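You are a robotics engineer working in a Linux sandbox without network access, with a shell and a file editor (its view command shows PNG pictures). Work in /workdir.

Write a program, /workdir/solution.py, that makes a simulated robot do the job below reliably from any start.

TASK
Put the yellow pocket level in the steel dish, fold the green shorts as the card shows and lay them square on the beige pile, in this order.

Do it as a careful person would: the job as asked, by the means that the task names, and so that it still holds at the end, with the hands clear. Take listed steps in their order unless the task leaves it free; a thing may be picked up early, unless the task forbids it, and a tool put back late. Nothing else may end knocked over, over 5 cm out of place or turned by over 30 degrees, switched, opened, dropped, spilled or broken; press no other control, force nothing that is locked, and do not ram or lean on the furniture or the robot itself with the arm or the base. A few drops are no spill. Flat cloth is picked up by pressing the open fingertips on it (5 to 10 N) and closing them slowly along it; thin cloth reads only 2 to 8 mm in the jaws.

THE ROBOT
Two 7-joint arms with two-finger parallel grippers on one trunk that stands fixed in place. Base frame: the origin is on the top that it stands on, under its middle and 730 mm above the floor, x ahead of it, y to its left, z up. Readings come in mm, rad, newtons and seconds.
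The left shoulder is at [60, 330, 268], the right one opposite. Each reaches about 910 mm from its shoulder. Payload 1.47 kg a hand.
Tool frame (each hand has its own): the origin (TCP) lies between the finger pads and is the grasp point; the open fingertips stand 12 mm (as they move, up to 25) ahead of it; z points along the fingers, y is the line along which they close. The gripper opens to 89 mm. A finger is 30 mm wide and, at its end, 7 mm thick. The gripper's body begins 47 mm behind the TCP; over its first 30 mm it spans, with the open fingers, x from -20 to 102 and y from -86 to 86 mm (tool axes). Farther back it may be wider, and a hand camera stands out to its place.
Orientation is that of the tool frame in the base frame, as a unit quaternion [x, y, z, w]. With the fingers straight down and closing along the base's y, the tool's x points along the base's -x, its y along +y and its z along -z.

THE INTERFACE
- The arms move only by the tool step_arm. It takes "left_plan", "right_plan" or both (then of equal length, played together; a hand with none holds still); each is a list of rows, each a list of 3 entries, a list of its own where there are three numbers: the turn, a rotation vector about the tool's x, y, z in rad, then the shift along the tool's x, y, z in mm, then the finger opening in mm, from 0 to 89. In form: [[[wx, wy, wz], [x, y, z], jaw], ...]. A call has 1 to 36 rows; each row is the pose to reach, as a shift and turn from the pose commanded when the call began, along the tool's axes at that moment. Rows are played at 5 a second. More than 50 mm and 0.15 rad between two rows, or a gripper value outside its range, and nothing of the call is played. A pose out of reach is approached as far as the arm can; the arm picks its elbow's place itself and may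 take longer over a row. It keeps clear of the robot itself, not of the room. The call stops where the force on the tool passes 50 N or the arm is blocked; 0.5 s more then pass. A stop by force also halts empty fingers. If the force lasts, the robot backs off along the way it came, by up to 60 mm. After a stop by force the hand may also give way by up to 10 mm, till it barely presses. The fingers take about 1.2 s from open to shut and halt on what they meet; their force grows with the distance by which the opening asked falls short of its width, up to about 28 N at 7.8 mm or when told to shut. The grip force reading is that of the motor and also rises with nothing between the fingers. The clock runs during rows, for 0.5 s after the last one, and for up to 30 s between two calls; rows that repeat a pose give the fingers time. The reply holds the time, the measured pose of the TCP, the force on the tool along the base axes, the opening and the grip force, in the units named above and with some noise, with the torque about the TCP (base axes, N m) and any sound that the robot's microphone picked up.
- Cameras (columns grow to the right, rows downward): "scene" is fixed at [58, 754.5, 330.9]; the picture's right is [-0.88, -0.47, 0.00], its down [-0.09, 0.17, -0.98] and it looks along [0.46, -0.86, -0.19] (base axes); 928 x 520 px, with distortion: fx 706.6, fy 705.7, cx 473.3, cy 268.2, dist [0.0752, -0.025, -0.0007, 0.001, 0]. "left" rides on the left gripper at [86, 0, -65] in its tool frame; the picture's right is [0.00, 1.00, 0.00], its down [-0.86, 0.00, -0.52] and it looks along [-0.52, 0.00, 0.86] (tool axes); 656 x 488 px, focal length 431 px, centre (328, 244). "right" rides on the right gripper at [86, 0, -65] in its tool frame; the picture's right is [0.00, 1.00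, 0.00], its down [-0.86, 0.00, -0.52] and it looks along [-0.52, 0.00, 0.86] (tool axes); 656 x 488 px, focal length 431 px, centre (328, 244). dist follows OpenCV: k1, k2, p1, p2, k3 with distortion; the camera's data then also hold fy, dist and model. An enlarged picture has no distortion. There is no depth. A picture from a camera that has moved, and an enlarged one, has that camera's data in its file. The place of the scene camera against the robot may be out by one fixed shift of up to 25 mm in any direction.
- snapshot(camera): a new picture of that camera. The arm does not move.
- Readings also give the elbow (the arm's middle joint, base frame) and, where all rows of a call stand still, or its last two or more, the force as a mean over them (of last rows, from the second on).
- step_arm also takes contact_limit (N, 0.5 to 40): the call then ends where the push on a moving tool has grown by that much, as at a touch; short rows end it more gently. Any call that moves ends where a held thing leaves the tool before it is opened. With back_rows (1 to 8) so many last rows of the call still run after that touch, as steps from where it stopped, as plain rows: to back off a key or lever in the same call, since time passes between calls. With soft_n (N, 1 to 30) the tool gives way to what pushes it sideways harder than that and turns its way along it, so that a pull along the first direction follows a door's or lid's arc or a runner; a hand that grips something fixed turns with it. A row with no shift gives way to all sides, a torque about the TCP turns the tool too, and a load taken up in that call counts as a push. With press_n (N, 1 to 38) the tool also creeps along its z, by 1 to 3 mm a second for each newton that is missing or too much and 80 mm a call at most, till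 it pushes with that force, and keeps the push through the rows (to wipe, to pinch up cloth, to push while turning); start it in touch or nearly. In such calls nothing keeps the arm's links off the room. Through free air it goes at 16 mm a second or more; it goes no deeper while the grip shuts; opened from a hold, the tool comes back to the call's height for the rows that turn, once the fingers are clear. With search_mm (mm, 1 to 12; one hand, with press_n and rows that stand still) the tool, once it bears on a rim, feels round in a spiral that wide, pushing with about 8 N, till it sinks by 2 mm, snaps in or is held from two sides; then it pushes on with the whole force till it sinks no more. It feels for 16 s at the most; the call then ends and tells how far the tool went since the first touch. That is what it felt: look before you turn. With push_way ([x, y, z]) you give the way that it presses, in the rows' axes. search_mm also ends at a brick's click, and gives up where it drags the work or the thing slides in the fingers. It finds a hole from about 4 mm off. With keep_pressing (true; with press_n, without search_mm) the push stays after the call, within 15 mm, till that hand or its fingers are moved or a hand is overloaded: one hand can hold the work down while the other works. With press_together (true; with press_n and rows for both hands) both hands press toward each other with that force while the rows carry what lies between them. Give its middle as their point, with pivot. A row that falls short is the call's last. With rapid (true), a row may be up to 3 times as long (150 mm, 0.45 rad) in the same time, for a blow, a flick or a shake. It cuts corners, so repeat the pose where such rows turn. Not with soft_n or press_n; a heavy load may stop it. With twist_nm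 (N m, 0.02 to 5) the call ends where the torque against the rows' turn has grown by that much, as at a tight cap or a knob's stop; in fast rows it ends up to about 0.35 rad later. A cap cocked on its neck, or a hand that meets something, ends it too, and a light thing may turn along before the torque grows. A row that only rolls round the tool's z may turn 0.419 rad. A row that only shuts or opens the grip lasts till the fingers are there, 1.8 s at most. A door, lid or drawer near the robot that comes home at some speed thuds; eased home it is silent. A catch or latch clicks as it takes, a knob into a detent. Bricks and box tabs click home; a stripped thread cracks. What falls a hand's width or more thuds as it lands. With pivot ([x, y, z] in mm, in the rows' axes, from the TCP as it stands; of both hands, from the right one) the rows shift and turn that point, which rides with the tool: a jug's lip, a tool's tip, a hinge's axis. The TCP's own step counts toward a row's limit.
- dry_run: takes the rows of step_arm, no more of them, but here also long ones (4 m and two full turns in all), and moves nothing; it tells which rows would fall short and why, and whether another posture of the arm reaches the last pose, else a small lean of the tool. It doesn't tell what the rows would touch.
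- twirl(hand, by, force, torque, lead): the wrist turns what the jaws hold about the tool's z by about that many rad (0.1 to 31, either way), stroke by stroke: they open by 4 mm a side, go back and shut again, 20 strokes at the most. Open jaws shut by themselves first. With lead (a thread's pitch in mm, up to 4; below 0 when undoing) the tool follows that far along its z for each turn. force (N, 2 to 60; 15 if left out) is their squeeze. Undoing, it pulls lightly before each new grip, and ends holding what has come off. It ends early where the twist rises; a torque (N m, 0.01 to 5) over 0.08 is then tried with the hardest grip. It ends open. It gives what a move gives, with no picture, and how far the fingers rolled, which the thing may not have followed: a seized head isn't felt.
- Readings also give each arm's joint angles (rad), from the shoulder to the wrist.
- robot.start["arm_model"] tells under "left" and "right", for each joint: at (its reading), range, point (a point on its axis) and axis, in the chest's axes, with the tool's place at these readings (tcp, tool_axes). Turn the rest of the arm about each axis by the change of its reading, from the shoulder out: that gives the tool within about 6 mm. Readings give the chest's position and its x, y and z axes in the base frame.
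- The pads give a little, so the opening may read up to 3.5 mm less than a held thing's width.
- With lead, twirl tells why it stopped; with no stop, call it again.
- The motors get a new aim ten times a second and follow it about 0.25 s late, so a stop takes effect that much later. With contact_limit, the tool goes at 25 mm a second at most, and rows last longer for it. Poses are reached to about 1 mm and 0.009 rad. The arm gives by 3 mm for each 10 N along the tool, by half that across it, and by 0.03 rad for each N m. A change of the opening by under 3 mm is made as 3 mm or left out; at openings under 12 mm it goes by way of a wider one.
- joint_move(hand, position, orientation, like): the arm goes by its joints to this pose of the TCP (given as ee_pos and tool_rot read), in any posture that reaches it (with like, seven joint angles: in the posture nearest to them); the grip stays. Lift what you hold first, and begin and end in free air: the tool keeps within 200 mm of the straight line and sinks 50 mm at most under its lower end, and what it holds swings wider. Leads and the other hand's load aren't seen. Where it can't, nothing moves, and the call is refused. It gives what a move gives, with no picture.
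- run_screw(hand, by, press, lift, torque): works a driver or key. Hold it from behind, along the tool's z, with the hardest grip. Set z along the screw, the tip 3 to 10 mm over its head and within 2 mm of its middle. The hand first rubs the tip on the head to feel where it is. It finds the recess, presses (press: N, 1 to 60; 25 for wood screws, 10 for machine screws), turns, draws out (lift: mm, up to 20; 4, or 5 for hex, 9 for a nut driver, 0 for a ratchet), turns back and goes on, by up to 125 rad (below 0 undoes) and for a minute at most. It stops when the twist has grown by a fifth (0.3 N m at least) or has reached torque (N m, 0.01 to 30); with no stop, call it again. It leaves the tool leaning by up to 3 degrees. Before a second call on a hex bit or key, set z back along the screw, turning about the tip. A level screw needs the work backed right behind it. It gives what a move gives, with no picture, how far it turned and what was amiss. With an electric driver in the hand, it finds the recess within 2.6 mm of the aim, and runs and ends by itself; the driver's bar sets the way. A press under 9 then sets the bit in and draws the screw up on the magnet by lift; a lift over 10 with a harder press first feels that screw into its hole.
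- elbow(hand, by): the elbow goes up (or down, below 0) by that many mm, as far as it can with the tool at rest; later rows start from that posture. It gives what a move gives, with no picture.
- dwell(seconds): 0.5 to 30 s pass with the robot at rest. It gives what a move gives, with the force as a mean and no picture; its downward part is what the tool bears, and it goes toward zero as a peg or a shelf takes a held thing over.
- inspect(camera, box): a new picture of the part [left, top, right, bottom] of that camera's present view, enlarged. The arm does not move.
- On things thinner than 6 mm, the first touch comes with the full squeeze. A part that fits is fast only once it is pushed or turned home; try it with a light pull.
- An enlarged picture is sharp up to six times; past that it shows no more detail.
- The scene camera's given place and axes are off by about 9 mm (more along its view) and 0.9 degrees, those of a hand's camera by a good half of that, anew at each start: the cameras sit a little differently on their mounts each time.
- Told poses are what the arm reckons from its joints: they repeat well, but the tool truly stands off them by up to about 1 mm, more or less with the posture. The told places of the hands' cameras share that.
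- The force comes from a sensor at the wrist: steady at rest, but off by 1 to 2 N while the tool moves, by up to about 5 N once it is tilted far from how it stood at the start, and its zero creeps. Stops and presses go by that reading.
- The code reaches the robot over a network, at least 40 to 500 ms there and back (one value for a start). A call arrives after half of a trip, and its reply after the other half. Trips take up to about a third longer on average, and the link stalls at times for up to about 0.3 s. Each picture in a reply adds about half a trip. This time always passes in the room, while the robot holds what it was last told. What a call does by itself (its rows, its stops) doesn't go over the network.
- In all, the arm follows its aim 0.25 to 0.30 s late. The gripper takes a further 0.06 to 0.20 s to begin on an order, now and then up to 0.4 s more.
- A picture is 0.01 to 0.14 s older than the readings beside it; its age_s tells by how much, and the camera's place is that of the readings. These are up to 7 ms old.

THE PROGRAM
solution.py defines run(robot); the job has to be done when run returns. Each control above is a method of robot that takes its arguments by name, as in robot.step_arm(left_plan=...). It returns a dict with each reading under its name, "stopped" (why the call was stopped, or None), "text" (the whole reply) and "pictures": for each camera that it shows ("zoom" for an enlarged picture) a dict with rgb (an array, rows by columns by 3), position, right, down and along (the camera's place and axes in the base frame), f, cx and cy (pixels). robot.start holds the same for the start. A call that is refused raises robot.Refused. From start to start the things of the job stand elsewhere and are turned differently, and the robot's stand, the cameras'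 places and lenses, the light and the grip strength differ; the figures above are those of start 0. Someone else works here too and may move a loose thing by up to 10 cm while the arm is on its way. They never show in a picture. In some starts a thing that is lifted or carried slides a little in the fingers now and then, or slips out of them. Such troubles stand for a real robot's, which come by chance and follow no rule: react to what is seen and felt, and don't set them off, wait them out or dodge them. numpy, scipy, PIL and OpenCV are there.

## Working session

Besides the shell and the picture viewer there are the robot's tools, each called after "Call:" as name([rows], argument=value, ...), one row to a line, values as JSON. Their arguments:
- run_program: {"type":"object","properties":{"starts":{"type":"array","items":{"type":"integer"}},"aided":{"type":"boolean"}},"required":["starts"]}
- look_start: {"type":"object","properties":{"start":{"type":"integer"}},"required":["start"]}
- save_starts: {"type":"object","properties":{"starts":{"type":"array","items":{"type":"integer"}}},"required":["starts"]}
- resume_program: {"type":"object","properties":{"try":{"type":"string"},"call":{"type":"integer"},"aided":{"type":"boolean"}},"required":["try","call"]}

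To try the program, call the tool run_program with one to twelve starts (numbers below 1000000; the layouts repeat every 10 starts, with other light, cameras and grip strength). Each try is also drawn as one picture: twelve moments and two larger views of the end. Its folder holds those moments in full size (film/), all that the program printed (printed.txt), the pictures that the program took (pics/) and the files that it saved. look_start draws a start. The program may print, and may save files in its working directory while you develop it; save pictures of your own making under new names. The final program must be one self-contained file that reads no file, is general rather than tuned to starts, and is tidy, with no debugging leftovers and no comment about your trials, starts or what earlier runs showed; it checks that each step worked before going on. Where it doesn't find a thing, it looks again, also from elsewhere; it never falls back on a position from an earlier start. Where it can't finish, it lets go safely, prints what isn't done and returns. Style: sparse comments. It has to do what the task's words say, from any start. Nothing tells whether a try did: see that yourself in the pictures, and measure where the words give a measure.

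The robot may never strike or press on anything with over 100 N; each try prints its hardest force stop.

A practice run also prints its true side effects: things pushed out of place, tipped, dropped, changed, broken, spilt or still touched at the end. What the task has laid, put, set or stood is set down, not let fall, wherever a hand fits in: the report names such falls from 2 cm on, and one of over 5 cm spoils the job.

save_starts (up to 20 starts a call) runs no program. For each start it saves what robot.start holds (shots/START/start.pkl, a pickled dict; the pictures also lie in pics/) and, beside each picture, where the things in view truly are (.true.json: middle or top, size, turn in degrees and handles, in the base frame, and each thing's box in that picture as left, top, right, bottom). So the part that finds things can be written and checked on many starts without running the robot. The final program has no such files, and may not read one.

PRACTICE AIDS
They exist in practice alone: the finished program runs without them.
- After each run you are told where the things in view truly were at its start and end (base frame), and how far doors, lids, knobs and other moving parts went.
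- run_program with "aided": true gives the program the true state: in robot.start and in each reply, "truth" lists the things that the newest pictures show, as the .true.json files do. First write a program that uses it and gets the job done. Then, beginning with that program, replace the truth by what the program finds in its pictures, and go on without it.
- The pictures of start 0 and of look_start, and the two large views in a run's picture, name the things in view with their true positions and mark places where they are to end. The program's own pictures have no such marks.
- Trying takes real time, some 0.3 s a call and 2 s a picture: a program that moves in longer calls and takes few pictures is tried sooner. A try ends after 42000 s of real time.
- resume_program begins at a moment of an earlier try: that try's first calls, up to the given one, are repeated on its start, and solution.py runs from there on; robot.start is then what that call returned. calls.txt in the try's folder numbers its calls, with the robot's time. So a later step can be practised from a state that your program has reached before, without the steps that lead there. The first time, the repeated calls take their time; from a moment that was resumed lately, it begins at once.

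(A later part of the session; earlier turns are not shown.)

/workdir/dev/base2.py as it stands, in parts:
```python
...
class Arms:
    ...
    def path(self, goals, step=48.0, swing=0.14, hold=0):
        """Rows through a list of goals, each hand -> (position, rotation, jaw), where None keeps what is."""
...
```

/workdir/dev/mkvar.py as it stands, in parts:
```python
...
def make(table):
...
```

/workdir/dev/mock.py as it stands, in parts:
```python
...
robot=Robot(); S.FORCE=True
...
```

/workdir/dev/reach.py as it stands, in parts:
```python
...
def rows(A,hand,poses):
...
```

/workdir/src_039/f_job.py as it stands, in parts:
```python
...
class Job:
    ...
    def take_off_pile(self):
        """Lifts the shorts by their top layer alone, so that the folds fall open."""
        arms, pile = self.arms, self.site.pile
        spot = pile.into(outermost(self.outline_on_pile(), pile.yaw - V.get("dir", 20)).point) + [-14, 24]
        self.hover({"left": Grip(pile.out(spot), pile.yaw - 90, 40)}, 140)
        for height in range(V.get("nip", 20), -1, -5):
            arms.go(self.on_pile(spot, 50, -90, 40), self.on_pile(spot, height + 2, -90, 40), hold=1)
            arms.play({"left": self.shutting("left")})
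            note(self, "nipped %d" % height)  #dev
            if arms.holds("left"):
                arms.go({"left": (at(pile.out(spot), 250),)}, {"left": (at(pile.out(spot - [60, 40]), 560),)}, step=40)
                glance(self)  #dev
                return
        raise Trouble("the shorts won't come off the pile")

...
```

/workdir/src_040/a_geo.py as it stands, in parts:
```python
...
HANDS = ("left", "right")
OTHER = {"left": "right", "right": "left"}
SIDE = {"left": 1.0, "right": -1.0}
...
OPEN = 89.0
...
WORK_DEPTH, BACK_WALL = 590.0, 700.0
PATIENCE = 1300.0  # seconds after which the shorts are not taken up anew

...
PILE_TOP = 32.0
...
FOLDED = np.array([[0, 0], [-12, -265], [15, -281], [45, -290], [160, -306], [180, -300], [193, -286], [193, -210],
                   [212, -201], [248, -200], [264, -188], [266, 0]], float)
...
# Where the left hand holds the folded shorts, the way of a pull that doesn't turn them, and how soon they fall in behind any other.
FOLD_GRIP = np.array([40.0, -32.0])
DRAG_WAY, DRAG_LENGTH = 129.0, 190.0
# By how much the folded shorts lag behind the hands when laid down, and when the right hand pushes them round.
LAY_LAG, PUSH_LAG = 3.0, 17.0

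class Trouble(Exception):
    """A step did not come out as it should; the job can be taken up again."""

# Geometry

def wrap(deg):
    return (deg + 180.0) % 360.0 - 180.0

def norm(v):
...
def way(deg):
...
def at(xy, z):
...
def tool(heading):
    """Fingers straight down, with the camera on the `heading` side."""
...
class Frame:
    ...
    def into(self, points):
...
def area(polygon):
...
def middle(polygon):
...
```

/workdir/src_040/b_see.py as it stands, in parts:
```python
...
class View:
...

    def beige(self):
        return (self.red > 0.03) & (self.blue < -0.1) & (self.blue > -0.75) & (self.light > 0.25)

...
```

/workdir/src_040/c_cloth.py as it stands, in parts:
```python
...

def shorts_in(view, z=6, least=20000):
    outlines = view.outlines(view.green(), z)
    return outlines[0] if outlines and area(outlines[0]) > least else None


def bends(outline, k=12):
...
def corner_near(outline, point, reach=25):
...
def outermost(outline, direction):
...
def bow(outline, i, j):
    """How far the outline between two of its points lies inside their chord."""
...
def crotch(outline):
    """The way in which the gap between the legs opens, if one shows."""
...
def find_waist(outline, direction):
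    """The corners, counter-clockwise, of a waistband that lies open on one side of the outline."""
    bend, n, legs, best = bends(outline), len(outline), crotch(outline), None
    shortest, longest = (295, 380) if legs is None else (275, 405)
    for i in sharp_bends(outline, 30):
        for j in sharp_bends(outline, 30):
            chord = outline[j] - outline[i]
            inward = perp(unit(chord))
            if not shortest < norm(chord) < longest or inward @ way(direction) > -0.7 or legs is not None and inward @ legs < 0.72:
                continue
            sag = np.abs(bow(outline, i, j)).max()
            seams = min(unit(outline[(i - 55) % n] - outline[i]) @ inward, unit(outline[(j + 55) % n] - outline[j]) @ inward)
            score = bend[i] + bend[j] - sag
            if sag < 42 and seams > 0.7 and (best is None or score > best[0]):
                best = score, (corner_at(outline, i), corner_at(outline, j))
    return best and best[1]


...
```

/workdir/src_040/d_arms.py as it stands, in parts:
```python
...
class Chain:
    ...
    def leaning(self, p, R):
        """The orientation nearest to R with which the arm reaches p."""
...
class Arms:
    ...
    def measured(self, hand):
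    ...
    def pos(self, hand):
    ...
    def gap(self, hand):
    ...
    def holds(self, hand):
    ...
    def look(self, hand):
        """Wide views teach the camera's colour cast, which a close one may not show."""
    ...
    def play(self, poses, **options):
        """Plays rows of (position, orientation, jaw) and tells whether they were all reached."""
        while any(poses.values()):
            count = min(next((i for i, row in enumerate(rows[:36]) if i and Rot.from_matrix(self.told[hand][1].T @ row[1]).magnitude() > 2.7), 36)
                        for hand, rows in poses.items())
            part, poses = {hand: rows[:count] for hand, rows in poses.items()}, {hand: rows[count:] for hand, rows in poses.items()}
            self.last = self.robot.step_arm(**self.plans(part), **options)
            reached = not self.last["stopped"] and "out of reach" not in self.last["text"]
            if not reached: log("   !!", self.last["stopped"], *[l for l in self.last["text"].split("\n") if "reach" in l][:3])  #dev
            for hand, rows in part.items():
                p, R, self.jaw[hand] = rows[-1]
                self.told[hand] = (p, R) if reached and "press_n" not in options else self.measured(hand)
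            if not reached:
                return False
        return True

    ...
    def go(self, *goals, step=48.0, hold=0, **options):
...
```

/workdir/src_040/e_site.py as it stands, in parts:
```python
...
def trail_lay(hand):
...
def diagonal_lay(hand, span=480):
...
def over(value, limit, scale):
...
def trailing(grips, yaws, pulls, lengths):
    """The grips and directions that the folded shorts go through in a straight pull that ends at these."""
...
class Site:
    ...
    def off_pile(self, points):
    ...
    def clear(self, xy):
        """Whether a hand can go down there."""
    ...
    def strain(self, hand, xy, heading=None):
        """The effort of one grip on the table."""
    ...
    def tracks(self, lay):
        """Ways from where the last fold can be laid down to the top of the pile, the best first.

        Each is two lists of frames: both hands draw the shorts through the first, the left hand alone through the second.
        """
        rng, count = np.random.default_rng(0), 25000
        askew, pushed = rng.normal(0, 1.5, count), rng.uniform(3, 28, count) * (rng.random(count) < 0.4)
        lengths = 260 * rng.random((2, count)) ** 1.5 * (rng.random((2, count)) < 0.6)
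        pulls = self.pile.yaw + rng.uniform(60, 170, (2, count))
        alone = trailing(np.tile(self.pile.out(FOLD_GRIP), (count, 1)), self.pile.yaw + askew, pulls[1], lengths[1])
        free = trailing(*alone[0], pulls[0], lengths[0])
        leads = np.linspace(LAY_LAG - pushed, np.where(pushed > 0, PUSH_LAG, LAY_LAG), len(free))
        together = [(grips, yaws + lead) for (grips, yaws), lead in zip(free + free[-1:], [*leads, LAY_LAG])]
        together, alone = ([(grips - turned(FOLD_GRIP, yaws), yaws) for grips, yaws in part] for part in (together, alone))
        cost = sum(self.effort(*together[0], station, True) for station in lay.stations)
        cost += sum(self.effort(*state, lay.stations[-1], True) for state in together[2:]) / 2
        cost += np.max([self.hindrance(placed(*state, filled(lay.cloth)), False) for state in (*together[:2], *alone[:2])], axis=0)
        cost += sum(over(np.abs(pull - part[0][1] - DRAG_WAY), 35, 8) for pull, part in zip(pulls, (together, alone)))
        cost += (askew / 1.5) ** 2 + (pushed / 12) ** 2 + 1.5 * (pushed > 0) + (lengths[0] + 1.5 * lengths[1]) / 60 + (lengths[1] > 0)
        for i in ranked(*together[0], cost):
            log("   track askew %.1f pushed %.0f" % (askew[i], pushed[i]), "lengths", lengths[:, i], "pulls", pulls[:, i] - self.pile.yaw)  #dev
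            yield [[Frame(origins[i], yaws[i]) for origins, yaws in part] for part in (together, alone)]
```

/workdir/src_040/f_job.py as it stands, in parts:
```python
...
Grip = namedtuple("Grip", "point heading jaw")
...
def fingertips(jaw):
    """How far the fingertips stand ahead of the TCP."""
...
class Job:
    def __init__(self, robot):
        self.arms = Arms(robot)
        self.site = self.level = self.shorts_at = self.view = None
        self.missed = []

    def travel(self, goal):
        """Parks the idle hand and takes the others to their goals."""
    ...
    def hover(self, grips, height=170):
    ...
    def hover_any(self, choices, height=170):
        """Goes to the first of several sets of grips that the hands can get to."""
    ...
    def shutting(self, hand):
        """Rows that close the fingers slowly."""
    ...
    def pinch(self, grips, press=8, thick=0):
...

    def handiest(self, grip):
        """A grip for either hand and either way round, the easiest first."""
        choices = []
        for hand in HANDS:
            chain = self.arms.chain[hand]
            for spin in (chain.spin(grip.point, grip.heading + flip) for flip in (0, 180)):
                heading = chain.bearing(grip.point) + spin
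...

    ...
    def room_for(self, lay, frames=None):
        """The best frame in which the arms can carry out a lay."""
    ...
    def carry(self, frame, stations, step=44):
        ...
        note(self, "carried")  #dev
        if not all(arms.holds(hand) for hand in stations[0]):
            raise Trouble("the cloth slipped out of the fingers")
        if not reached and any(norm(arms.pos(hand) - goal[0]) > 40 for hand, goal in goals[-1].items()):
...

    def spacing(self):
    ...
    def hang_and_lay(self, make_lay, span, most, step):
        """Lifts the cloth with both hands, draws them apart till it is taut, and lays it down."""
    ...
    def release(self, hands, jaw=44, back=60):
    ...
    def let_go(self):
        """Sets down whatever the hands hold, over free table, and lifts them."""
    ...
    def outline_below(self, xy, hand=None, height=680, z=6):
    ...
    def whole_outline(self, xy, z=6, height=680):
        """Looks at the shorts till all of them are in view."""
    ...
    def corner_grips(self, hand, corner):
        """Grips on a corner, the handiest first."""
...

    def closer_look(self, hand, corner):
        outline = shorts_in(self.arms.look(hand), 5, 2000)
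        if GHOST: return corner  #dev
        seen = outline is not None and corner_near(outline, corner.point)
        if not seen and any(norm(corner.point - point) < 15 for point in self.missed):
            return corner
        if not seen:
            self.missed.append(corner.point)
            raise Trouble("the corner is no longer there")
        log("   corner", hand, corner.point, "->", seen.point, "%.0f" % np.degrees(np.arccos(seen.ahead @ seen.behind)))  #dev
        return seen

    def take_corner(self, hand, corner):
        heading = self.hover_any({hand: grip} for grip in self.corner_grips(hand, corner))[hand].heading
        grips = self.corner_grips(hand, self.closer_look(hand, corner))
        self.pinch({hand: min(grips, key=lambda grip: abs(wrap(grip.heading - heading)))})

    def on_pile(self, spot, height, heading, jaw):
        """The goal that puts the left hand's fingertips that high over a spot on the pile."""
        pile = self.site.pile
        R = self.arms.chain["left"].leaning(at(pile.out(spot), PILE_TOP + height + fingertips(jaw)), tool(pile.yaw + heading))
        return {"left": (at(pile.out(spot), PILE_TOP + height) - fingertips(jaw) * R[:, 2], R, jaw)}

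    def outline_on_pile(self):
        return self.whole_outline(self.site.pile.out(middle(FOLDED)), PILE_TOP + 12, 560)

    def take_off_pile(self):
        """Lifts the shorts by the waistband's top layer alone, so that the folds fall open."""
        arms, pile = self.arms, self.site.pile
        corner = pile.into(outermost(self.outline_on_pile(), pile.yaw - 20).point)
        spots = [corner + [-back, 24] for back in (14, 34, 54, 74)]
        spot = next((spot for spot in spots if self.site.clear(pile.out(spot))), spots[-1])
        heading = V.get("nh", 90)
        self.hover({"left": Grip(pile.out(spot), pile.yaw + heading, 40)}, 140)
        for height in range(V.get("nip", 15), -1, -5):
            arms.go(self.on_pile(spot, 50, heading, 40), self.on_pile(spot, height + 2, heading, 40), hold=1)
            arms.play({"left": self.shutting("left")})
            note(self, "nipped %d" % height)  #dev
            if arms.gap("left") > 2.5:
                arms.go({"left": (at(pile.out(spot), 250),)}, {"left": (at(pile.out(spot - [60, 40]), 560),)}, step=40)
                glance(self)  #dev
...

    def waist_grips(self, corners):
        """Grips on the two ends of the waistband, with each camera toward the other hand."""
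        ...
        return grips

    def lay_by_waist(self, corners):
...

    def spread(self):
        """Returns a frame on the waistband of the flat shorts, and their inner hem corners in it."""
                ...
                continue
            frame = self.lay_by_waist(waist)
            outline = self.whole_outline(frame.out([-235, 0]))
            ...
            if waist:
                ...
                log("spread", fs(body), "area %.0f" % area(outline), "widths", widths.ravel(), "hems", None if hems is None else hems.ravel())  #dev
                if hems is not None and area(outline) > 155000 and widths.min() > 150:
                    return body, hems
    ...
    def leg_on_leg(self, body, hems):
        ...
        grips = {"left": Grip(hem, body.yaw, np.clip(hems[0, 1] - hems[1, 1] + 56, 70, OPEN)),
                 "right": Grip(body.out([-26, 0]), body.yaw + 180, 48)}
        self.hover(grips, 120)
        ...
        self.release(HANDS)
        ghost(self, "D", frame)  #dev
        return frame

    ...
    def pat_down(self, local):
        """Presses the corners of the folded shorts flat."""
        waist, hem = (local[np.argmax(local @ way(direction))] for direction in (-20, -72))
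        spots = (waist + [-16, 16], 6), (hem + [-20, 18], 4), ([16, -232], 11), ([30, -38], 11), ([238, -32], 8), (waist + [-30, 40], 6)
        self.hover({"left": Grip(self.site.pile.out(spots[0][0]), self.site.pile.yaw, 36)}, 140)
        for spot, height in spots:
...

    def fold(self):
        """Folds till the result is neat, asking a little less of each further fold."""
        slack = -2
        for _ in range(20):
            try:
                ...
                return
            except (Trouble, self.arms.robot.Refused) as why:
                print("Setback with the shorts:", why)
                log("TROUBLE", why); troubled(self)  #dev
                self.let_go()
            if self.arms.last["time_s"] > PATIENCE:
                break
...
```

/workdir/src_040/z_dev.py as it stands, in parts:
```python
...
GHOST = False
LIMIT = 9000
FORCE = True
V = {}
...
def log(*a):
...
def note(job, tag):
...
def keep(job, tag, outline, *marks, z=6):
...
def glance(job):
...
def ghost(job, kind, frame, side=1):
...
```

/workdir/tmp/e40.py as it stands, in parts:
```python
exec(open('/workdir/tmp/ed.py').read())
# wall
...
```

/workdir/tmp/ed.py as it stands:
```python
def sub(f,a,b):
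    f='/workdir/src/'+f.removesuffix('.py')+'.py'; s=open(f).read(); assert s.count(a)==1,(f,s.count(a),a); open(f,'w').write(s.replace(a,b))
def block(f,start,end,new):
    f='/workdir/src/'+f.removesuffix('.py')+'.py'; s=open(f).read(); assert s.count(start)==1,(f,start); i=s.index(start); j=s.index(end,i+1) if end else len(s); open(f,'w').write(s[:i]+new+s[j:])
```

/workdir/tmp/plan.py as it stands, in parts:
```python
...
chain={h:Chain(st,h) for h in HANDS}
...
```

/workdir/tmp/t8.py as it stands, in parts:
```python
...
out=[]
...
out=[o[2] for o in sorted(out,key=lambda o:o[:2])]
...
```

```bash
cd /workdir/src; cat > ../tmp/e42.py <<'E'
exec(open('/workdir/tmp/ed.py').read())
# arms
sub('d_arms','''                p, R, self.jaw[hand] = rows[-1]
                self.told[hand] = (p, R) if reached and "press_n" not in options else self.measured(hand)
''','''                p, R, jaw = rows[-1]
                self.jaw[hand] = min(self.gap(hand), OPEN) if self.last["stopped"] and jaw != self.jaw[hand] else jaw
                self.told[hand] = (p, R) if reached and "press_n" not in options else self.measured(hand)
''')
# planner
sub('a_geo','FOLD_GRIP = np.array([40.0, -32.0])','FOLD_GRIP = np.array([45.0, -32.0])')
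sub('a_geo','129.0, 190.0','131.0, 190.0')
sub('a_geo','LAY_LAG, PUSH_LAG = 3.0, 17.0','LAY_LAG, PUSH_LAG = 2.0, 19.5')
sub('a_geo','PATIENCE = 1300.0','PATIENCE = 1150.0')
sub('a_geo','''

# Geometry
''','''

class Slip(Trouble):
    """The cloth has slipped out of a hand."""


# Geometry
''')
sub('e_site','''        alone = trailing(np.tile(self.pile.out(FOLD_GRIP), (count, 1)), self.pile.yaw + askew, pulls[1], lengths[1])
''','''        alone = trailing(self.pile.out(FOLD_GRIP + np.outer(pushed > 0, [6, 0])), self.pile.yaw + askew, pulls[1], lengths[1])
''')
sub('e_site','''[*leads, LAY_LAG])]''','''[*leads, LAY_LAG + 3 * (pushed > 0)])]''')
sub('e_site','''        cost += (askew / 1.5) ** 2 + (pushed / 12) ** 2 + 1.5 * (pushed > 0) + (lengths[0] + 1.5 * lengths[1]) / 60 + (lengths[1] > 0)
''','''        cost += (askew / 1.5) ** 2 + (pushed / 12) ** 2 + 1.5 * (pushed > 0) + (lengths[0] + 1.5 * lengths[1]) / 60 + (lengths[1] > 0)
        cost += over(-lengths.sum(0), -V.get("pull", 90), 22)
''')
sub('e_site','''through the second.
''','''through the second.
        Some pull is wanted, as it draws the outer hem corner out.
''')
# seeing
sub('b_see','''    def beige(self):''','''    def clear_green(self):
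        """Without the shadows that the shorts tinge green."""
        green, chroma = self.green(), -self.blue * self.light
        return green & (chroma > 0.62 * np.median(chroma[green])) if green.any() else green

    def beige(self):''')
sub('c_cloth','''    bend, n, legs, best = bends(outline), len(outline), crotch(outline), None
    shortest, longest = (295, 380) if legs is None else (275, 405)
''','''    if area(outline) < 100000:
        return None
    bend, n, legs, best = bends(outline), len(outline), crotch(outline), None
    shortest, longest, roundest = (295, 380, 42) if legs is None else (275, 405, 64)
''')
sub('c_cloth','''            sag = np.abs(bow(outline, i, j)).max()
''','''            sag = bow(outline, i, j)
''')
sub('c_cloth','''            score = bend[i] + bend[j] - sag
            if sag < 42 and seams''','''            score = bend[i] + bend[j] - np.abs(sag).max()
            if -roundest < sag.min() and sag.max() < 42 and seams''')
E
python3 ../tmp/e42.py; cd ..; sed -i 's/if w and (area(o)<128000 or crotch(o) is None) or not w and f\[-5\]==.H.:/if w and np.abs(bow(o,*[int(np.argmin(norm(o-c.point))) for c in w])).max()>38:/' tmp/t8.py; python3 tmp/t8.py | head -1; python3 tmp/plan3.py 0123456789 "[dict(pull=0),dict(pull=90)]" > tmp/log.txt; cp tmp/a.png tmp/b.png; python3 tmp/t8.py >/dev/null; cut -c1-220 tmp/log.txt
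```

```text
3
{'pull': 0}
L 0[224.5 413.9] -2 cost 0.0    track askew -0.0 pushed 0 lengths [0. 0.] pulls [142.6 140.4] yaws [-2. -2. -4. -4.] lean [8. 2. 0.] 3.0s
L 1[174.  662.6] -4 cost 12.0    track askew -0.6 pushed 9 lengths [  0.  110.1] pulls [164.7 118. ] yaws [-4. 23.  4. -5.] lean [46. 42. 24.] 2.5s
L 2[233.7 664.8] -11 cost 2.1    track askew -0.0 pushed 0 lengths [12.  0.] pulls [120.8 120.3] yaws [-11. -12. -14. -14.] lean [41. 37. 21.] 2.6s
L 3[256.1 680.1] -12 cost 6.6    track askew -0.3 pushed 6 lengths [0. 0.] pulls [132.  135.8] yaws [-12.  12.  -7.  -7.] lean [48. 44. 29.] 3.0s
L 4[163.4 641.5] -0 cost 13.0    track askew -1.8 pushed 21 lengths [69.9 70. ] pulls [117.5 141.5] yaws [-0. 36. 16. 24.] lean [46. 41. 36.] 3.1s
L 5[200.2 679.5] -7 cost 9.6    track askew -0.5 pushed 25 lengths [0. 0.] pulls [121.5 142.8] yaws [-7. 36. 16. 17.] lean [49. 44. 43.] 3.0s
L 6[153.7 565.7] 12 cost 7.8    track askew 0.8 pushed 0 lengths [  0.  201.8] pulls [129.3 122.4] yaws [12. 12. 10. -8.] lean [48. 43.  0.] 2.6s
L 7[209.2 649.9] -3 cost 2.4    track askew -0.1 pushed 0 lengths [27.7  0. ] pulls [140.  105.5] yaws [-3. -2. -4. -4.] lean [49. 44. 19.] 3.0s
L 8[238.  471.7] 2 cost 0.3    track askew -0.2 pushed 0 lengths [0. 0.] pulls [160.1 125.8] yaws [2. 2. 0. 0.] lean [24. 19.  0.] 3.2s
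L 9[174.5 629.6] 2 cost 4.3    track askew -0.1 pushed 10 lengths [21.9  0. ] pulls [129.7 156.3] yaws [ 2. 29. 10. 10.] lean [49. 44. 23.] 3.2s
{'pull': 90}
L 0[229.7 358.2] 4 cost 5.2    track askew -1.2 pushed 0 lengths [51.4  0. ] pulls [103.9 139.8] yaws [ 4. -3. -5. -4.] lean [8. 3. 0.] 3.0s
L 1[174.  662.6] -4 cost 12.0    track askew -0.6 pushed 9 lengths [  0.  110.1] pulls [164.7 118. ] yaws [-4. 23.  4. -5.] lean [46. 42. 24.] 2.8s
L 2[251.4 585.3] -5 cost 2.6    track askew 0.0 pushed 0 lengths [90.5  0. ] pulls [120.1 157.6] yaws [ -5. -12. -14. -14.] lean [36. 31. 21.] 3.1s
L 3[254.2 587.4] -3 cost 8.3    track askew -1.4 pushed 12 lengths [86.2  0. ] pulls [ 99.9 165.3] yaws [-3. 11. -9. -7.] lean [41. 37. 28.] 3.0s
L 4[163.4 641.5] -0 cost 13.0    track askew -1.8 pushed 21 lengths [69.9 70. ] pulls [117.5 141.5] yaws [-0. 36. 16. 24.] lean [46. 41. 36.] 3.0s
L 5[266.9 644. ] -7 cost 11.2    track askew 0.0 pushed 23 lengths [45.8 37.1] pulls [113.2 162. ] yaws [-7. 30. 11. 17.] lean [49. 45. 41.] 3.2s
L 6[153.7 565.7] 12 cost 7.8    track askew 0.8 pushed 0 lengths [  0.  201.8] pulls [129.3 122.4] yaws [12. 12. 10. -8.] lean [48. 43.  0.] 2.9s
L 7[248.9 605.2] -5 cost 2.8    track askew -0.2 pushed 0 lengths [87.6  0. ] pulls [135.9 166.4] yaws [-5. -2. -4. -4.] lean [40. 36. 19.] 3.0s
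L 8[242.6 416.4] -7 cost 9.6    track askew 0.7 pushed 25 lengths [62.5  0. ] pulls [ 83.5 122. ] yaws [-7. 21.  1.  0.] lean [5. 0. 0.] 3.0s
L 9[224.1 619.9] 0 cost 4.9    track askew -1.3 pushed 0 lengths [75.3  0. ] pulls [151.3 130.1] yaws [ 0. 11.  9. 10.] lean [51. 46. 14.] 2.8s
```

View /workdir/tmp/a.png

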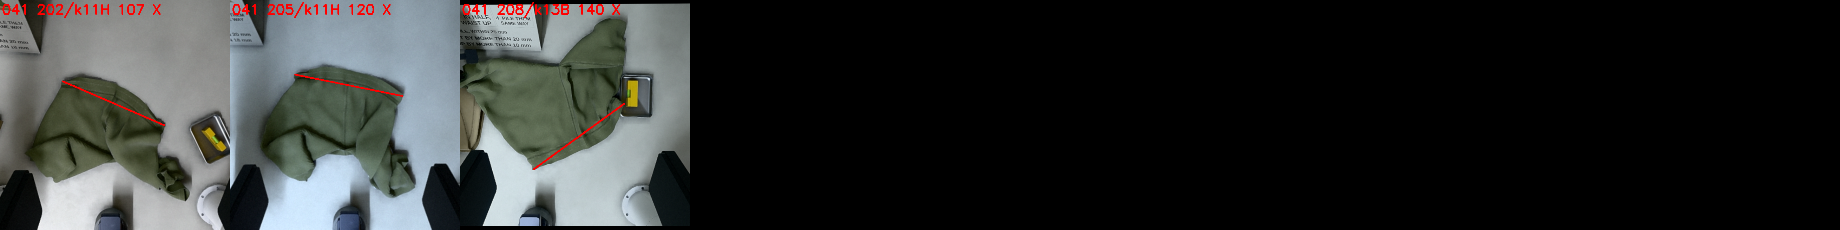

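```bash
cd /workdir/src; diff -r ../src_040 . | grep '^[<>]' | cut -c1-170; ls -d ../src_*; diff ../src_040/f_job.py f_job.py && echo f_job unchanged
```

```text
< PATIENCE = 1300.0  # seconds after which the shorts are not taken up anew
> PATIENCE = 1150.0  # seconds after which the shorts are not taken up anew
< FOLD_GRIP = np.array([40.0, -32.0])
< DRAG_WAY, DRAG_LENGTH = 129.0, 190.0
> FOLD_GRIP = np.array([45.0, -32.0])
> DRAG_WAY, DRAG_LENGTH = 131.0, 190.0
< LAY_LAG, PUSH_LAG = 3.0, 17.0
> LAY_LAG, PUSH_LAG = 2.0, 19.5
> 
> 
> class Slip(Trouble):
>     """The cloth has slipped out of a hand."""
>     def clear_green(self):
>         """Without the shadows that the shorts tinge green."""
>         green, chroma = self.green(), -self.blue * self.light
>         return green & (chroma > 0.62 * np.median(chroma[green])) if green.any() else green
> 
>     if area(outline) < 100000:
>         return None
<     shortest, longest = (295, 380) if legs is None else (275, 405)
>     shortest, longest, roundest = (295, 380, 42) if legs is None else (275, 405, 64)
<             sag = np.abs(bow(outline, i, j)).max()
>             sag = bow(outline, i, j)
<             score = bend[i] + bend[j] - sag
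<             if sag < 42 and seams > 0.7 and (best is None or score > best[0]):
>             score = bend[i] + bend[j] - np.abs(sag).max()
>             if -roundest < sag.min() and sag.max() < 42 and seams > 0.7 and (best is None or score > best[0]):
<                 p, R, self.jaw[hand] = rows[-1]
>                 p, R, jaw = rows[-1]
>                 self.jaw[hand] = min(self.gap(hand), OPEN) if self.last["stopped"] and jaw != self.jaw[hand] else jaw
>         Some pull is wanted, as it draws the outer hem corner out.
<         alone = trailing(np.tile(self.pile.out(FOLD_GRIP), (count, 1)), self.pile.yaw + askew, pulls[1], lengths[1])
>         alone = trailing(self.pile.out(FOLD_GRIP + np.outer(pushed > 0, [6, 0])), self.pile.yaw + askew, pulls[1], lengths[1])
<         together = [(grips, yaws + lead) for (grips, yaws), lead in zip(free + free[-1:], [*leads, LAY_LAG])]
>         together = [(grips, yaws + lead) for (grips, yaws), lead in zip(free + free[-1:], [*leads, LAY_LAG + 3 * (pushed > 0)])]
>         cost += over(-lengths.sum(0), -V.get("pull", 90), 22)
../src_029
../src_036
../src_039
../src_040
f_job unchanged
```

```bash
cd /workdir; for d in runs/039_* runs/040_* runs/041_*; do awk -v d=${d#runs/} '/^spread/{f=1; w=$0} f&&/pinched/{match(w,/widths \[[^]]*\]/); n=split($0,a,"|"); printf "%s %s |%s\n", d, substr(w,RSTART,RLENGTH), substr(a[3],1,26); f=0}' $d/log.txt; done
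```

```text
039_start180 widths [238.5 196.1 239.3 200. ] | r [520, -274, 30] g7.6 F[
039_start181 widths [256.2 259.1 280.7 282.8] | r [596, 23, 28] g6.4 F[-1
039_start182 widths [249.3 262.1 270.5 287.4] | r [559, -39, 28] g5.9 F[-
039_start183 widths [254.2 273.9 270.7 300.1] | r [552, 18, 28] g8.2 F[-1
039_start184 widths [220.4 276.1 237.4 301.7] | r [562, -92, 28] g7.3 F[-
039_start185 widths [239.5 282.9 246.9 305.5] | r [550, -36, 29] g6.0 F[-
039_start186 widths [253.1 262.  275.7 287. ] | r [586, 30, 28] g10.4 F[-
039_start187 widths [257.1 260.6 290.3 276.4] | r [612, 51, 29] g7.5 F[-1
039_start189 widths [246.1 266.2 262.9 284.7] | r [587, -70, 28] g4.9 F[-
039_start194 widths [256.6 264.5 273.4 290. ] | r [568, -82, 29] g11.2 F[
039_start196 widths [230.9 212.4 249.9 225.1] | r [587, 44, 29] g9.9 F[-1
041_start200 widths [236.2 257.  224.7 291.5] | r [478, -338, 28] g5.9 F[
041_start201 widths [243.5 229.9 264.6 241.5] | r [547, 80, 28] g7.6 F[-2
041_start202 widths [247.3 268.9 267.9 284.1] | r [563, -50, 28] g6.3 F[-
041_start203 widths [244.6 278.3 264.3 297.9] | r [573, 18, 29] g6.4 F[-0
041_start204 widths [259.4 205.5 270.6 216.7] | r [593, 6, 30] g6.6 F[-1.
041_start205 widths [248.8 262.4 268.6 289.2] | r [565, -26, 29] g6.4 F[-
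041_start206 widths [248.9 267.6 268.5 293.9] | r [586, 34, 30] g6.1 F[-0
041_start207 widths [263.1 261.6 295.7 289.6] | r [541, 77, 29] g7.9 F[-1
041_start208 widths [239.  262.  232.3 282.5] | r [519, -275, 28] g6.1 F[
041_start209 widths [255.9 265.3 267.6 299.7] | r [558, -93, 28] g8.0 F[-
041_start214 widths [231.8 168.5 258.5 173.3] | r [568, -90, 29] g6.7 F[-
041_start216 widths [141.6 196.7   0.    0. ] | r [581, -162, 32] g6.4 F[
041_start216 widths [196.2 189.9  82.4 114.1] |
041_start216 widths [275.3 235.5 302.  257.9] | r [594, 39, 28] g8.8 F[-0awk: fatal: cannot open file `runs/040_*/log.txt' for reading: No such file or directory
```

```bash
cd /workdir/src; cat > ../tmp/e43.py <<'E'
exec(open('/workdir/tmp/ed.py').read())
sub('e_site','-V.get("pull", 90), 22)','-90, 40)')
sub('a_geo','PATIENCE = 1150.0  # seconds after which the shorts are not taken up anew','PATIENCE = 1050.0  # seconds after which no new fold is begun')
sub('c_cloth','''def shorts_in(view, z=6, least=20000):
    outlines = view.outlines(view.green(), z)
    return outlines[0] if outlines and area(outlines[0]) > least else None
''','''def shorts_in(view, z=6):
    outlines = view.outlines(view.green(), z)
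    return outlines[0] if outlines and area(outlines[0]) > 20000 else None
''')
sub('f_job','''        self.missed = []
''','''        self.missed = []
        self.doubled = None  # while the legs lie on each other, the way to the waistband's loose end
''')
sub('f_job','''        if not all(arms.holds(hand) for hand in stations[0]):
            raise Trouble("the cloth''','''        if not all(arms.holds(hand) for hand in stations[0]):
            raise Slip("the cloth''')
sub('f_job','''    def handiest(self, grip):''','''    def tips_at(self, hand, grip, z):
        """The goal that puts the fingertips at a height over a spot."""
        R = self.arms.chain[hand].leaning(at(grip.point, z + fingertips(grip.jaw)), tool(grip.heading))
        return {hand: (at(grip.point, z) - fingertips(grip.jaw) * R[:, 2], R, grip.jaw)}

    def nip(self, hand, grip):
        """Catches the top layer alone, by closing the fingers a little lower each time."""
        arms, floor = self.arms, self.site.floor(grip.point)
        for height in (17, 13, 9, 5, 2):
            arms.go(self.tips_at(hand, grip, floor + 50), self.tips_at(hand, grip, floor + height), hold=1)
            arms.play({hand: self.shutting(hand)})
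            note(self, "nipped %d" % height)  #dev
            if arms.holds(hand) and arms.gap(hand) > 2.5:
                return True
            arms.go({hand: (None, None, grip.jaw)})
        return False

    def handiest(self, grip):''')
block('f_job','    def closer_look(self','    def waist_grips(self','''    def closer_look(self, hand, corner):
        view = self.arms.look(hand)
        if GHOST: return corner  #dev
        patches = [patch for patch in view.outlines(view.green(), self.site.floor(corner.point) + 5) if area(patch) > 2000]
        patches.sort(key=lambda patch: norm(patch - corner.point).min())
        seen = patches and (corner_near(patches[0], corner.point) or corner_near(patches[0], corner.point, 70))
        if not seen and any(norm(corner.point - point) < 15 for point in self.missed):
            return corner
        if not seen:
            self.missed.append(corner.point)
            raise Trouble("the corner is no longer there")
        log("   corner", hand, corner.point, "->", seen.point, "%.0f" % np.degrees(np.arccos(seen.ahead @ seen.behind)))  #dev
        return seen

    def take_corner(self, hand, corner, top_only=False):
        heading = self.hover_any({hand: grip} for grip in self.corner_grips(hand, corner))[hand].heading
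        grip = min(self.corner_grips(hand, self.closer_look(hand, corner)), key=lambda grip: abs(wrap(grip.heading - heading)))
        if not ((top_only or self.site.off_pile(grip.point) < 0) and self.nip(hand, grip)):
            self.pinch({hand: grip})

    def outline_on_pile(self):
        outline = self.whole_outline(self.site.pile.out(middle(FOLDED)), PILE_TOP + 12, 560)
        if GHOST: return outline  #dev
        return next(iter(self.view.outlines(self.view.clear_green(), PILE_TOP + 12)), outline)

    def take_off_pile(self):
        """Lifts the shorts by the waistband's top layer alone, so that the folds fall open."""
        pile = self.site.pile
        corner = pile.into(outermost(self.outline_on_pile(), pile.yaw - 20).point)
        spots = [corner + [-back, 24] for back in (14, 34, 54, 74)]
        spot = next((spot for spot in spots if self.site.clear(pile.out(spot))), spots[-1])
        for inset in (0, 25):
            grip = Grip(pile.out(spot - [inset, 0]), pile.yaw + 90, 40)
            self.hover({"left": grip}, 140)
            if self.nip("left", grip):
                self.arms.go({"left": (at(grip.point, 250),)}, {"left": (at(pile.out(spot - [60, 40]), 560),)}, step=40)
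                glance(self)  #dev
                return
        raise Trouble("the shorts won't come off the pile")

    def take_up(self, outline):
        """Takes the shorts by a corner, and tells with which hand."""
        site = self.site
        if site.off_pile(middle(outline)) < 0:
            self.take_off_pile()
            return "left"
        ahead = self.doubled or 0
        corners = [outermost(outline, ahead + direction) for direction in (0, 40, -40, -90, 90, 180)]
        corner = next((c for c in corners if site.clear(c.point)), corners[0])
        hand = "right" if site.strain("right", corner.point) < 12 else "left"
        self.take_corner(hand, corner, self.doubled is not None)
        return hand

    def untangle(self, hand):
        """Hanging by one corner brings out the next: from the waist to one hem, then to the other, and back to the waist."""
        self.doubled = None
        for _ in range(3):
            other, side = OTHER[hand], SIDE[hand]
            self.travel({})
            frame = self.room_for(trail_lay(hand))
            self.carry(frame, trail_lay(hand).stations)
            ghost(self, "T", frame, side)  #dev
            outline = self.outline_below(frame.out([0, -side * 70]), other, 480)
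            keep(self, "T", outline)  #dev
            self.take_corner(other, outermost(outline, frame.yaw - side * 90))
            frame = self.hang_and_lay(lambda span: diagonal_lay(hand, span), min(self.spacing(), 480), 480, 40)
            self.release([hand])
            ghost(self, "B", frame, side)  #dev
            outline = self.outline_below(frame.out([-190, side * 40]), hand, 620)
            keep(self, "B", outline)  #dev
            if find_waist(outline, frame.yaw + 180):
                self.release([other])
                return middle(outline)
            corner = outermost(outline, frame.yaw + 180 - side * 30)
            x, y = frame.into(corner.point)
            if area(outline) < 97000 and self.site.clear(corner.point):
                # So small a patch means that both legs have come along together.
                self.release([other])
                self.take_corner(hand, corner, True)
            elif x < -160 and side * y > -40 and self.site.clear(corner.point):
                self.take_corner(hand, corner)
                frame = self.hang_and_lay(hem_lay, min(self.spacing(), 480), 480, 40)
                self.release(HANDS)
                ghost(self, "H", frame)  #dev
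                return frame.out([230, 0])
            else:
                hand = other
        raise Trouble("no hem corner came free")

''')
block('f_job','    def spread(self):','            frame = self.lay_by_waist(waist)','''    def open_waist(self, outline):
        """The waistband's corners, if they lie free for the hands."""
        if self.doubled is not None or self.site.off_pile(middle(outline)) < 0:
            return None
        waist = next(filter(None, (find_waist(outline, direction) for direction in (0, -35, 35, 180))), None)
        return waist if waist and all(self.site.clear(grip.point) for grip in self.waist_grips(waist)) else None

    def spread(self):
        """Returns a frame on the waistband of the flat shorts, and their inner hem corners in it."""
        holding = next(filter(self.arms.holds, HANDS), None)
        outline, lays = self.whole_outline(self.untangle(holding) if holding else self.shorts_at), 0
        keep(self, "H" if holding else "A", outline)  #dev
        while self.arms.last["time_s"] < 1.25 * PATIENCE:
            waist = self.open_waist(outline)
            if not waist or lays == 2:
                outline, lays = self.whole_outline(self.untangle(self.take_up(outline))), 0
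                keep(self, "H", outline)  #dev
                continue
            lays += 1
''')
sub('f_job','widths.min() > 150','widths.min() > 178')
sub('f_job','body.out([-26, 0]), body.yaw + 180, 48)','body.out([-33, 0]), body.yaw + 180, 52)')
sub('f_job','''        ghost(self, "D", frame)  #dev
''','''        self.doubled = frame.yaw - 30
        ghost(self, "D", frame)  #dev
''')
sub('f_job','''        waist, hem = (local[np.argmax(local @ way(direction))] for direction in (-20, -72))
''','''        pile = self.site.pile
        waist, hem = (local[np.argmax(local @ way(direction))] for direction in (-20, -72))
''')
block('f_job','        self.hover({"left": Grip(self.site.pile.out(spots[0][0])','    def fold(self):','''        self.hover({"left": Grip(pile.out(spots[0][0]), pile.yaw, 36)}, 140)
        for spot, height in spots:
            over_it, near_it, on_it = (self.tips_at("left", Grip(pile.out(spot), pile.yaw, 36), PILE_TOP + z) for z in (62, 25, height))
            self.arms.go(over_it, near_it, on_it, hold=2)
            note(self, "pat")  #dev
            self.arms.go(over_it)

''')
sub('f_job','''                self.let_go()
            if self.arms''','''                if not isinstance(why, Slip):
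                    self.let_go()
            if self.arms''')
sub('z_dev','LIMIT = 9000\nFORCE = True','LIMIT = 11000\nFORCE = False')
E
python3 ../tmp/e43.py; cd ..; grep -n "on_pile(" src/f_job.py; python3 tmp/plan3.py 0123456789 "[dict()]" | cut -c1-200; timeout 500 python3 dev/mock.py 039_start181; grep -v "place\|  q " /tmp/mock/log.txt | cut -c1-160 | tail -40
```

```text
385:    def outline_on_pile(self):
393:        corner = pile.into(outermost(self.outline_on_pile(), pile.yaw - 20).point)
594:        pile, outline = self.site.pile, self.outline_on_pile()
{}
L 0[230.7 373.8] 3 cost 2.4    track askew -0.1 pushed 0 lengths [37.5  0. ] pulls [107.8 122. ] yaws [ 3. -2. -4. -4.] lean [8. 3. 0.] 2.5s
L 1[174.  662.6] -4 cost 12.0    track askew -0.6 pushed 9 lengths [  0.  110.1] pulls [164.7 118. ] yaws [-4. 23.  4. -5.] lean [46. 42. 24.] 2.7s
L 2[253.7 596.4] -8 cost 2.6    track askew -0.4 pushed 0 lengths [81.8  0. ] pulls [122.4 103.1] yaws [ -8. -12. -14. -14.] lean [34. 30. 21.] 2.6s
L 3[255. 624.] -8 cost 8.1    track askew -0.4 pushed 12 lengths [53.8  0. ] pulls [ 98.6 160.5] yaws [-8. 12. -8. -7.] lean [40. 36. 29.] 2.4s
L 4[163.4 641.5] -0 cost 13.0    track askew -1.8 pushed 21 lengths [69.9 70. ] pulls [117.5 141.5] yaws [-0. 36. 16. 24.] lean [46. 41. 36.] 2.5s
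L 5[255.9 648.8] -7 cost 11.1    track askew -1.5 pushed 22 lengths [35.6 33.2] pulls [112.4 157.4] yaws [-7. 30. 10. 17.] lean [48. 44. 39.] 2.5s
L 6[153.7 565.7] 12 cost 7.8    track askew 0.8 pushed 0 lengths [  0.  201.8] pulls [129.3 122.4] yaws [12. 12. 10. -8.] lean [48. 43.  0.] 2.8s
L 7[256.5 628.4] -10 cost 2.8    track askew 0.1 pushed 0 lengths [77.6  0. ] pulls [148.  143.3] yaws [-10.  -2.  -4.  -4.] lean [38. 34. 19.] 2.6s
L 8[244.8 469.8] 1 cost 5.3    track askew -0.5 pushed 0 lengths [6.8 0. ] pulls [155.1 122.3] yaws [ 1.  2. -0.  0.] lean [23. 18.  0.] 2.6s
L 9[224.1 619.9] 0 cost 4.6    track askew -1.3 pushed 0 lengths [75.3  0. ] pulls [151.3 130.1] yaws [ 0. 11.  9. 10.] lean [51. 46. 14.] 2.7s
ok 1632
Setback with the shorts: once more
end enough
107 281.59999999999997
   track askew -2.3 pushed 27 lengths [151.9 103.3] pulls [ 99.3 126.9]
   track askew -1.0 pushed 27 lengths [158.7  48.2] pulls [112.7  97.7]
   track askew -1.5 pushed 12 lengths [  0.  112.9] pulls [115.4 101.8]
== k06D t=156.2 real=6 area 117899
leg on leg (630,195,-8.0) length 500 width 254 area 117899 [-190.8    0.  -225.1    0.  -254.4    0.  -263.3    0. ]
   slant 26 drawn 138 [-245.5  -26. ] [-271.5 -204.4]
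track (170,639,-0.6) (156,642,9.0) (143,645,18.6) (131,647,28.3) (135,661,13.8) (137,665,8.8) (111,767,-4.5)
   carried t=171.0 real=6 | l [471, 604, 320] g5.0 F[0.0, 0.0, 0.0] | r [443, 426, 320] g5.0 F[0.0, 0.0, 0.0]
   carried t=174.0 real=6 | l [215, 606, 125] g5.0 F[0.0, 0.0, 0.0] | r [187, 428, 125] g5.0 F[0.0, 0.0, 0.0]
   drawn t=176.6 real=6 | l [186, 641, 125] g5.0 F[0.0, 0.0, 0.0] | r [203, 461, 125] g5.0 F[0.0, 0.0, 0.0]
   drawn t=182.2 real=6 | l [159, 731, 125] g5.0 F[0.0, 0.0, 0.0] | r [320, 275, 212] g44.0 F[0.0, 0.0, 0.0]
== k07F t=188.6 real=6 area 72898
   bare []
   proud [ 4.9 -0.  -0.  -4. ] size [ 4.9 -4. ] turn 0.0 miss 0.0
   pat t=193.4 real=6 | l [345, 577, 125] g36.0 F[0.0, 0.0, 0.0]
   pat t=196.2 real=6 | l [248, 473, 125] g36.0 F[0.0, 0.0, 0.0]
   pat t=199.2 real=6 | l [109, 534, 125] g36.0 F[0.0, 0.0, 0.0]
   pat t=202.4 real=6 | l [138, 727, 125] g36.0 F[0.0, 0.0, 0.0]
   pat t=205.6 real=6 | l [346, 716, 125] g36.0 F[0.0, 0.0, 0.0]
   pat t=208.4 real=7 | l [333, 602, 125] g36.0 F[0.0, 0.0, 0.0]
== k08F t=212.4 real=7 area 72898
   bare []
   proud [ 4.9 -0.  -0.  -4. ] size [ 4.9 -4. ] turn 0.0 miss 0.0
PASSED
TROUBLE once more
== k09A t=214.4 real=7 area 72898
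   nipped 17 t=222.6 real=7 | l [347, 583, 125] g5.0 F[0.0, 0.0, 0.0]
   q
   carried t=236.0 real=7 | l [381, 527, 300] g5.0 F[0.0, 0.0, 0.0]
== k10T t=238.0 real=7 area 62999
   carried t=248.2 real=7 | l [295, 173, 520] g5.0 F[0.0, 0.0, 0.0] | r [295, -293, 520] g5.0 F[0.0, 0.0, 0.0]
   carried t=249.2 real=7 | l [295, 180, 520] g5.0 F[0.0, 0.0, 0.0] | r [295, -300, 520] g5.0 F[0.0, 0.0, 0.0]
   carried t=250.6 real=7 | l [205, 165, 500] g5.0 F[0.0, 0.0, 0.0] | r [205, -285, 500] g5.0 F[0.0, 0.0, 0.0]
   carried t=254.4 real=7 | l [590, 180, 125] g5.0 F[0.0, 0.0, 0.0] | r [590, -300, 125] g5.0 F[0.0, 0.0, 0.0]
== k11B t=258.8 real=8 area 106419
   carried t=268.6 real=8 | l [400, 300, 540] g5.0 F[0.0, 0.0, 0.0] | r [400, -180, 540] g5.0 F[0.0, 0.0, 0.0]
   carried t=270.6 real=8 | l [590, 300, 490] g5.0 F[0.0, 0.0, 0.0] | r [590, -180, 490] g5.0 F[0.0, 0.0, 0.0]
   carried t=274.4 real=8 | l [220, 235, 125] g5.0 F[0.0, 0.0, 0.0] | r [220, -115, 125] g5.0 F[0.0, 0.0, 0.0]
== k12H t=280.8 real=8 area 183549
END enough
```

```bash
cd /workdir/src; cat > ../tmp/e44.py <<'E'
exec(open('/workdir/tmp/ed.py').read())
sub('a_geo','''

class Slip(Trouble):
    """The cloth has slipped out of a hand."""
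''','')
sub('f_job','raise Slip(','raise Trouble(')
sub('f_job','''        slack = -2
''','''        arms, slack, held_on = self.arms, -2, False
''')
sub('f_job','''            except (Trouble, self.arms.robot.Refused) as why:''','''            except (Trouble, arms.robot.Refused) as why:''')
sub('f_job','''                if not isinstance(why, Slip):
                    self.let_go()
            if self.arms.last["time_s"] > PATIENCE:
''','''                # Shorts that still hang from one hand are untangled from there, but not twice running.
                held_on = not held_on and [arms.pos(hand)[2] > 120 for hand in HANDS if arms.holds(hand)] == [True]
                if not held_on:
                    self.let_go()
            if arms.last["time_s"] > PATIENCE:
''')
sub('f_job','''        if not ((top_only or self.site.off_pile(grip.point) < 0) and self.nip(hand, grip)):
            self.pinch({hand: grip})
''','''        on_pile = self.site.off_pile(grip.point) < 0
        if (top_only or on_pile) and self.nip(hand, grip):
            return
        if on_pile:
            raise Trouble("the fingers caught no cloth")
        self.pinch({hand: grip})
''')
sub('f_job','''corner = next((c for c in corners if site.clear(c.point)), corners[0])''','''corner = min(corners, key=lambda c: (not site.clear(c.point), site.off_pile(c.point) < 0))''')
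E
python3 ../tmp/e44.py; cd ..; timeout 500 python3 dev/mock.py 039_start181; tail -3 /tmp/mock/log.txt; cat dev/mkvar.py; sed -n 28,48p src/a_geo.py
```

```text
ok 1634
Setback with the shorts: once more
end enough
107 281.59999999999997
   q ('l', [63, -20, 0, 86, -28, 97, 56])
== k12H t=280.8 real=8 area 183549
END enough
import pickle, numpy as np
def make(table):
    d={}
    for s,v in table.items():
        st=pickle.load(open(f'/workdir/shots/{s}/start.pkl','rb'))
        d[tuple(np.round(list(st['right_ee_pos'])+list(st['left_ee_pos']),1).tolist())]=v
    K=np.array(list(d)); D=np.linalg.norm(K[:,None]-K,axis=-1)+np.eye(len(K))*1e3
    print('closest',D.min(), len(d))
    open('/workdir/src/variants.py','w').write("\nVARIANT = %r\ndef variant(robot):\n    p = np.r_[robot.start['right_ee_pos'], robot.start['left_ee_pos']]\n    k = min(VARIANT, key=lambda k: np.linalg.norm(p - k))\n    return VARIANT[k] if np.linalg.norm(p - k) < 3 else {}\n"%d)
CARD = np.array([160.0, 420.0])
CARD_LEAN, CARD_TOP = 0.62, 260.0
PILE_TOP = 32.0
HOLD = 48.0
# Outline of a folded pair from the corner where its two folds meet: x toward the waistband, y to the left.
FOLDED = np.array([[0, 0], [-12, -265], [15, -281], [45, -290], [160, -306], [180, -300], [193, -286], [193, -210],
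                   [212, -201], [248, -200], [264, -188], [266, 0]], float)
FOLDED_BOX = np.array([[-7.0, -306.0], [266.0, 4.0]])
# Where the left hand holds the folded shorts, the way of a pull that doesn't turn them, and how soon they fall in behind any other.
FOLD_GRIP = np.array([45.0, -32.0])
DRAG_WAY, DRAG_LENGTH = 131.0, 190.0
# By how much the folded shorts lag behind the hands when laid down, and when the right hand pushes them round.
LAY_LAG, PUSH_LAG = 2.0, 19.5


class Trouble(Exception):
    """A step did not come out as it should; the job can be taken up again."""


# Geometry
```

Call:
save_starts(starts=[220,221,222,223,224,225,226,227,228,229,232,233])

```text
shots/220: start.pkl, pics/000_scene.true.json, pics/000_right.true.json, pics/000_left.true.json
shots/221: start.pkl, pics/000_scene.true.json, pics/000_right.true.json, pics/000_left.true.json
shots/222: start.pkl, pics/000_scene.true.json, pics/000_right.true.json, pics/000_left.true.json
shots/223: start.pkl, pics/000_scene.true.json, pics/000_right.true.json, pics/000_left.true.json
shots/224: start.pkl, pics/000_scene.true.json, pics/000_right.true.json, pics/000_left.true.json
shots/225: start.pkl, pics/000_scene.true.json, pics/000_right.true.json, pics/000_left.true.json
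shots/226: start.pkl, pics/000_scene.true.json, pics/000_right.true.json, pics/000_left.true.json
shots/227: start.pkl, pics/000_scene.true.json, pics/000_right.true.json, pics/000_left.true.json
shots/228: start.pkl, pics/000_scene.true.json, pics/000_right.true.json, pics/000_left.true.json
shots/229: start.pkl, pics/000_scene.true.json, pics/000_right.true.json, pics/000_left.true.json
shots/232: start.pkl, pics/000_scene.true.json, pics/000_right.true.json, pics/000_left.true.json
shots/233: start.pkl, pics/000_scene.true.json, pics/000_right.true.json, pics/000_left.true.json
```

```bash
cd /workdir; cat > tmp/v32.py <<'E'
import sys; sys.path.insert(0,'/workdir/dev'); from mkvar import make
make({**{s:dict(rin=34) for s in (220,221,222,223,224,225,227,229)}, **{s:dict(rin=50) for s in (226,228,232,233)}})
E
python3 tmp/v32.py; cd src; python3 build.py dev; rm -rf ../src_042; cp -r ../src ../src_042; grep -n "^LIMIT\|^FORCE\|^GHOST" ../solution.py
```

```text
closest 39.52682633351683 12
1478:GHOST = False
1479:LIMIT = 9000
1480:FORCE = True
python3.13: can't open file '/workdir/src/build.py': [Errno 2] No such file or directory
```

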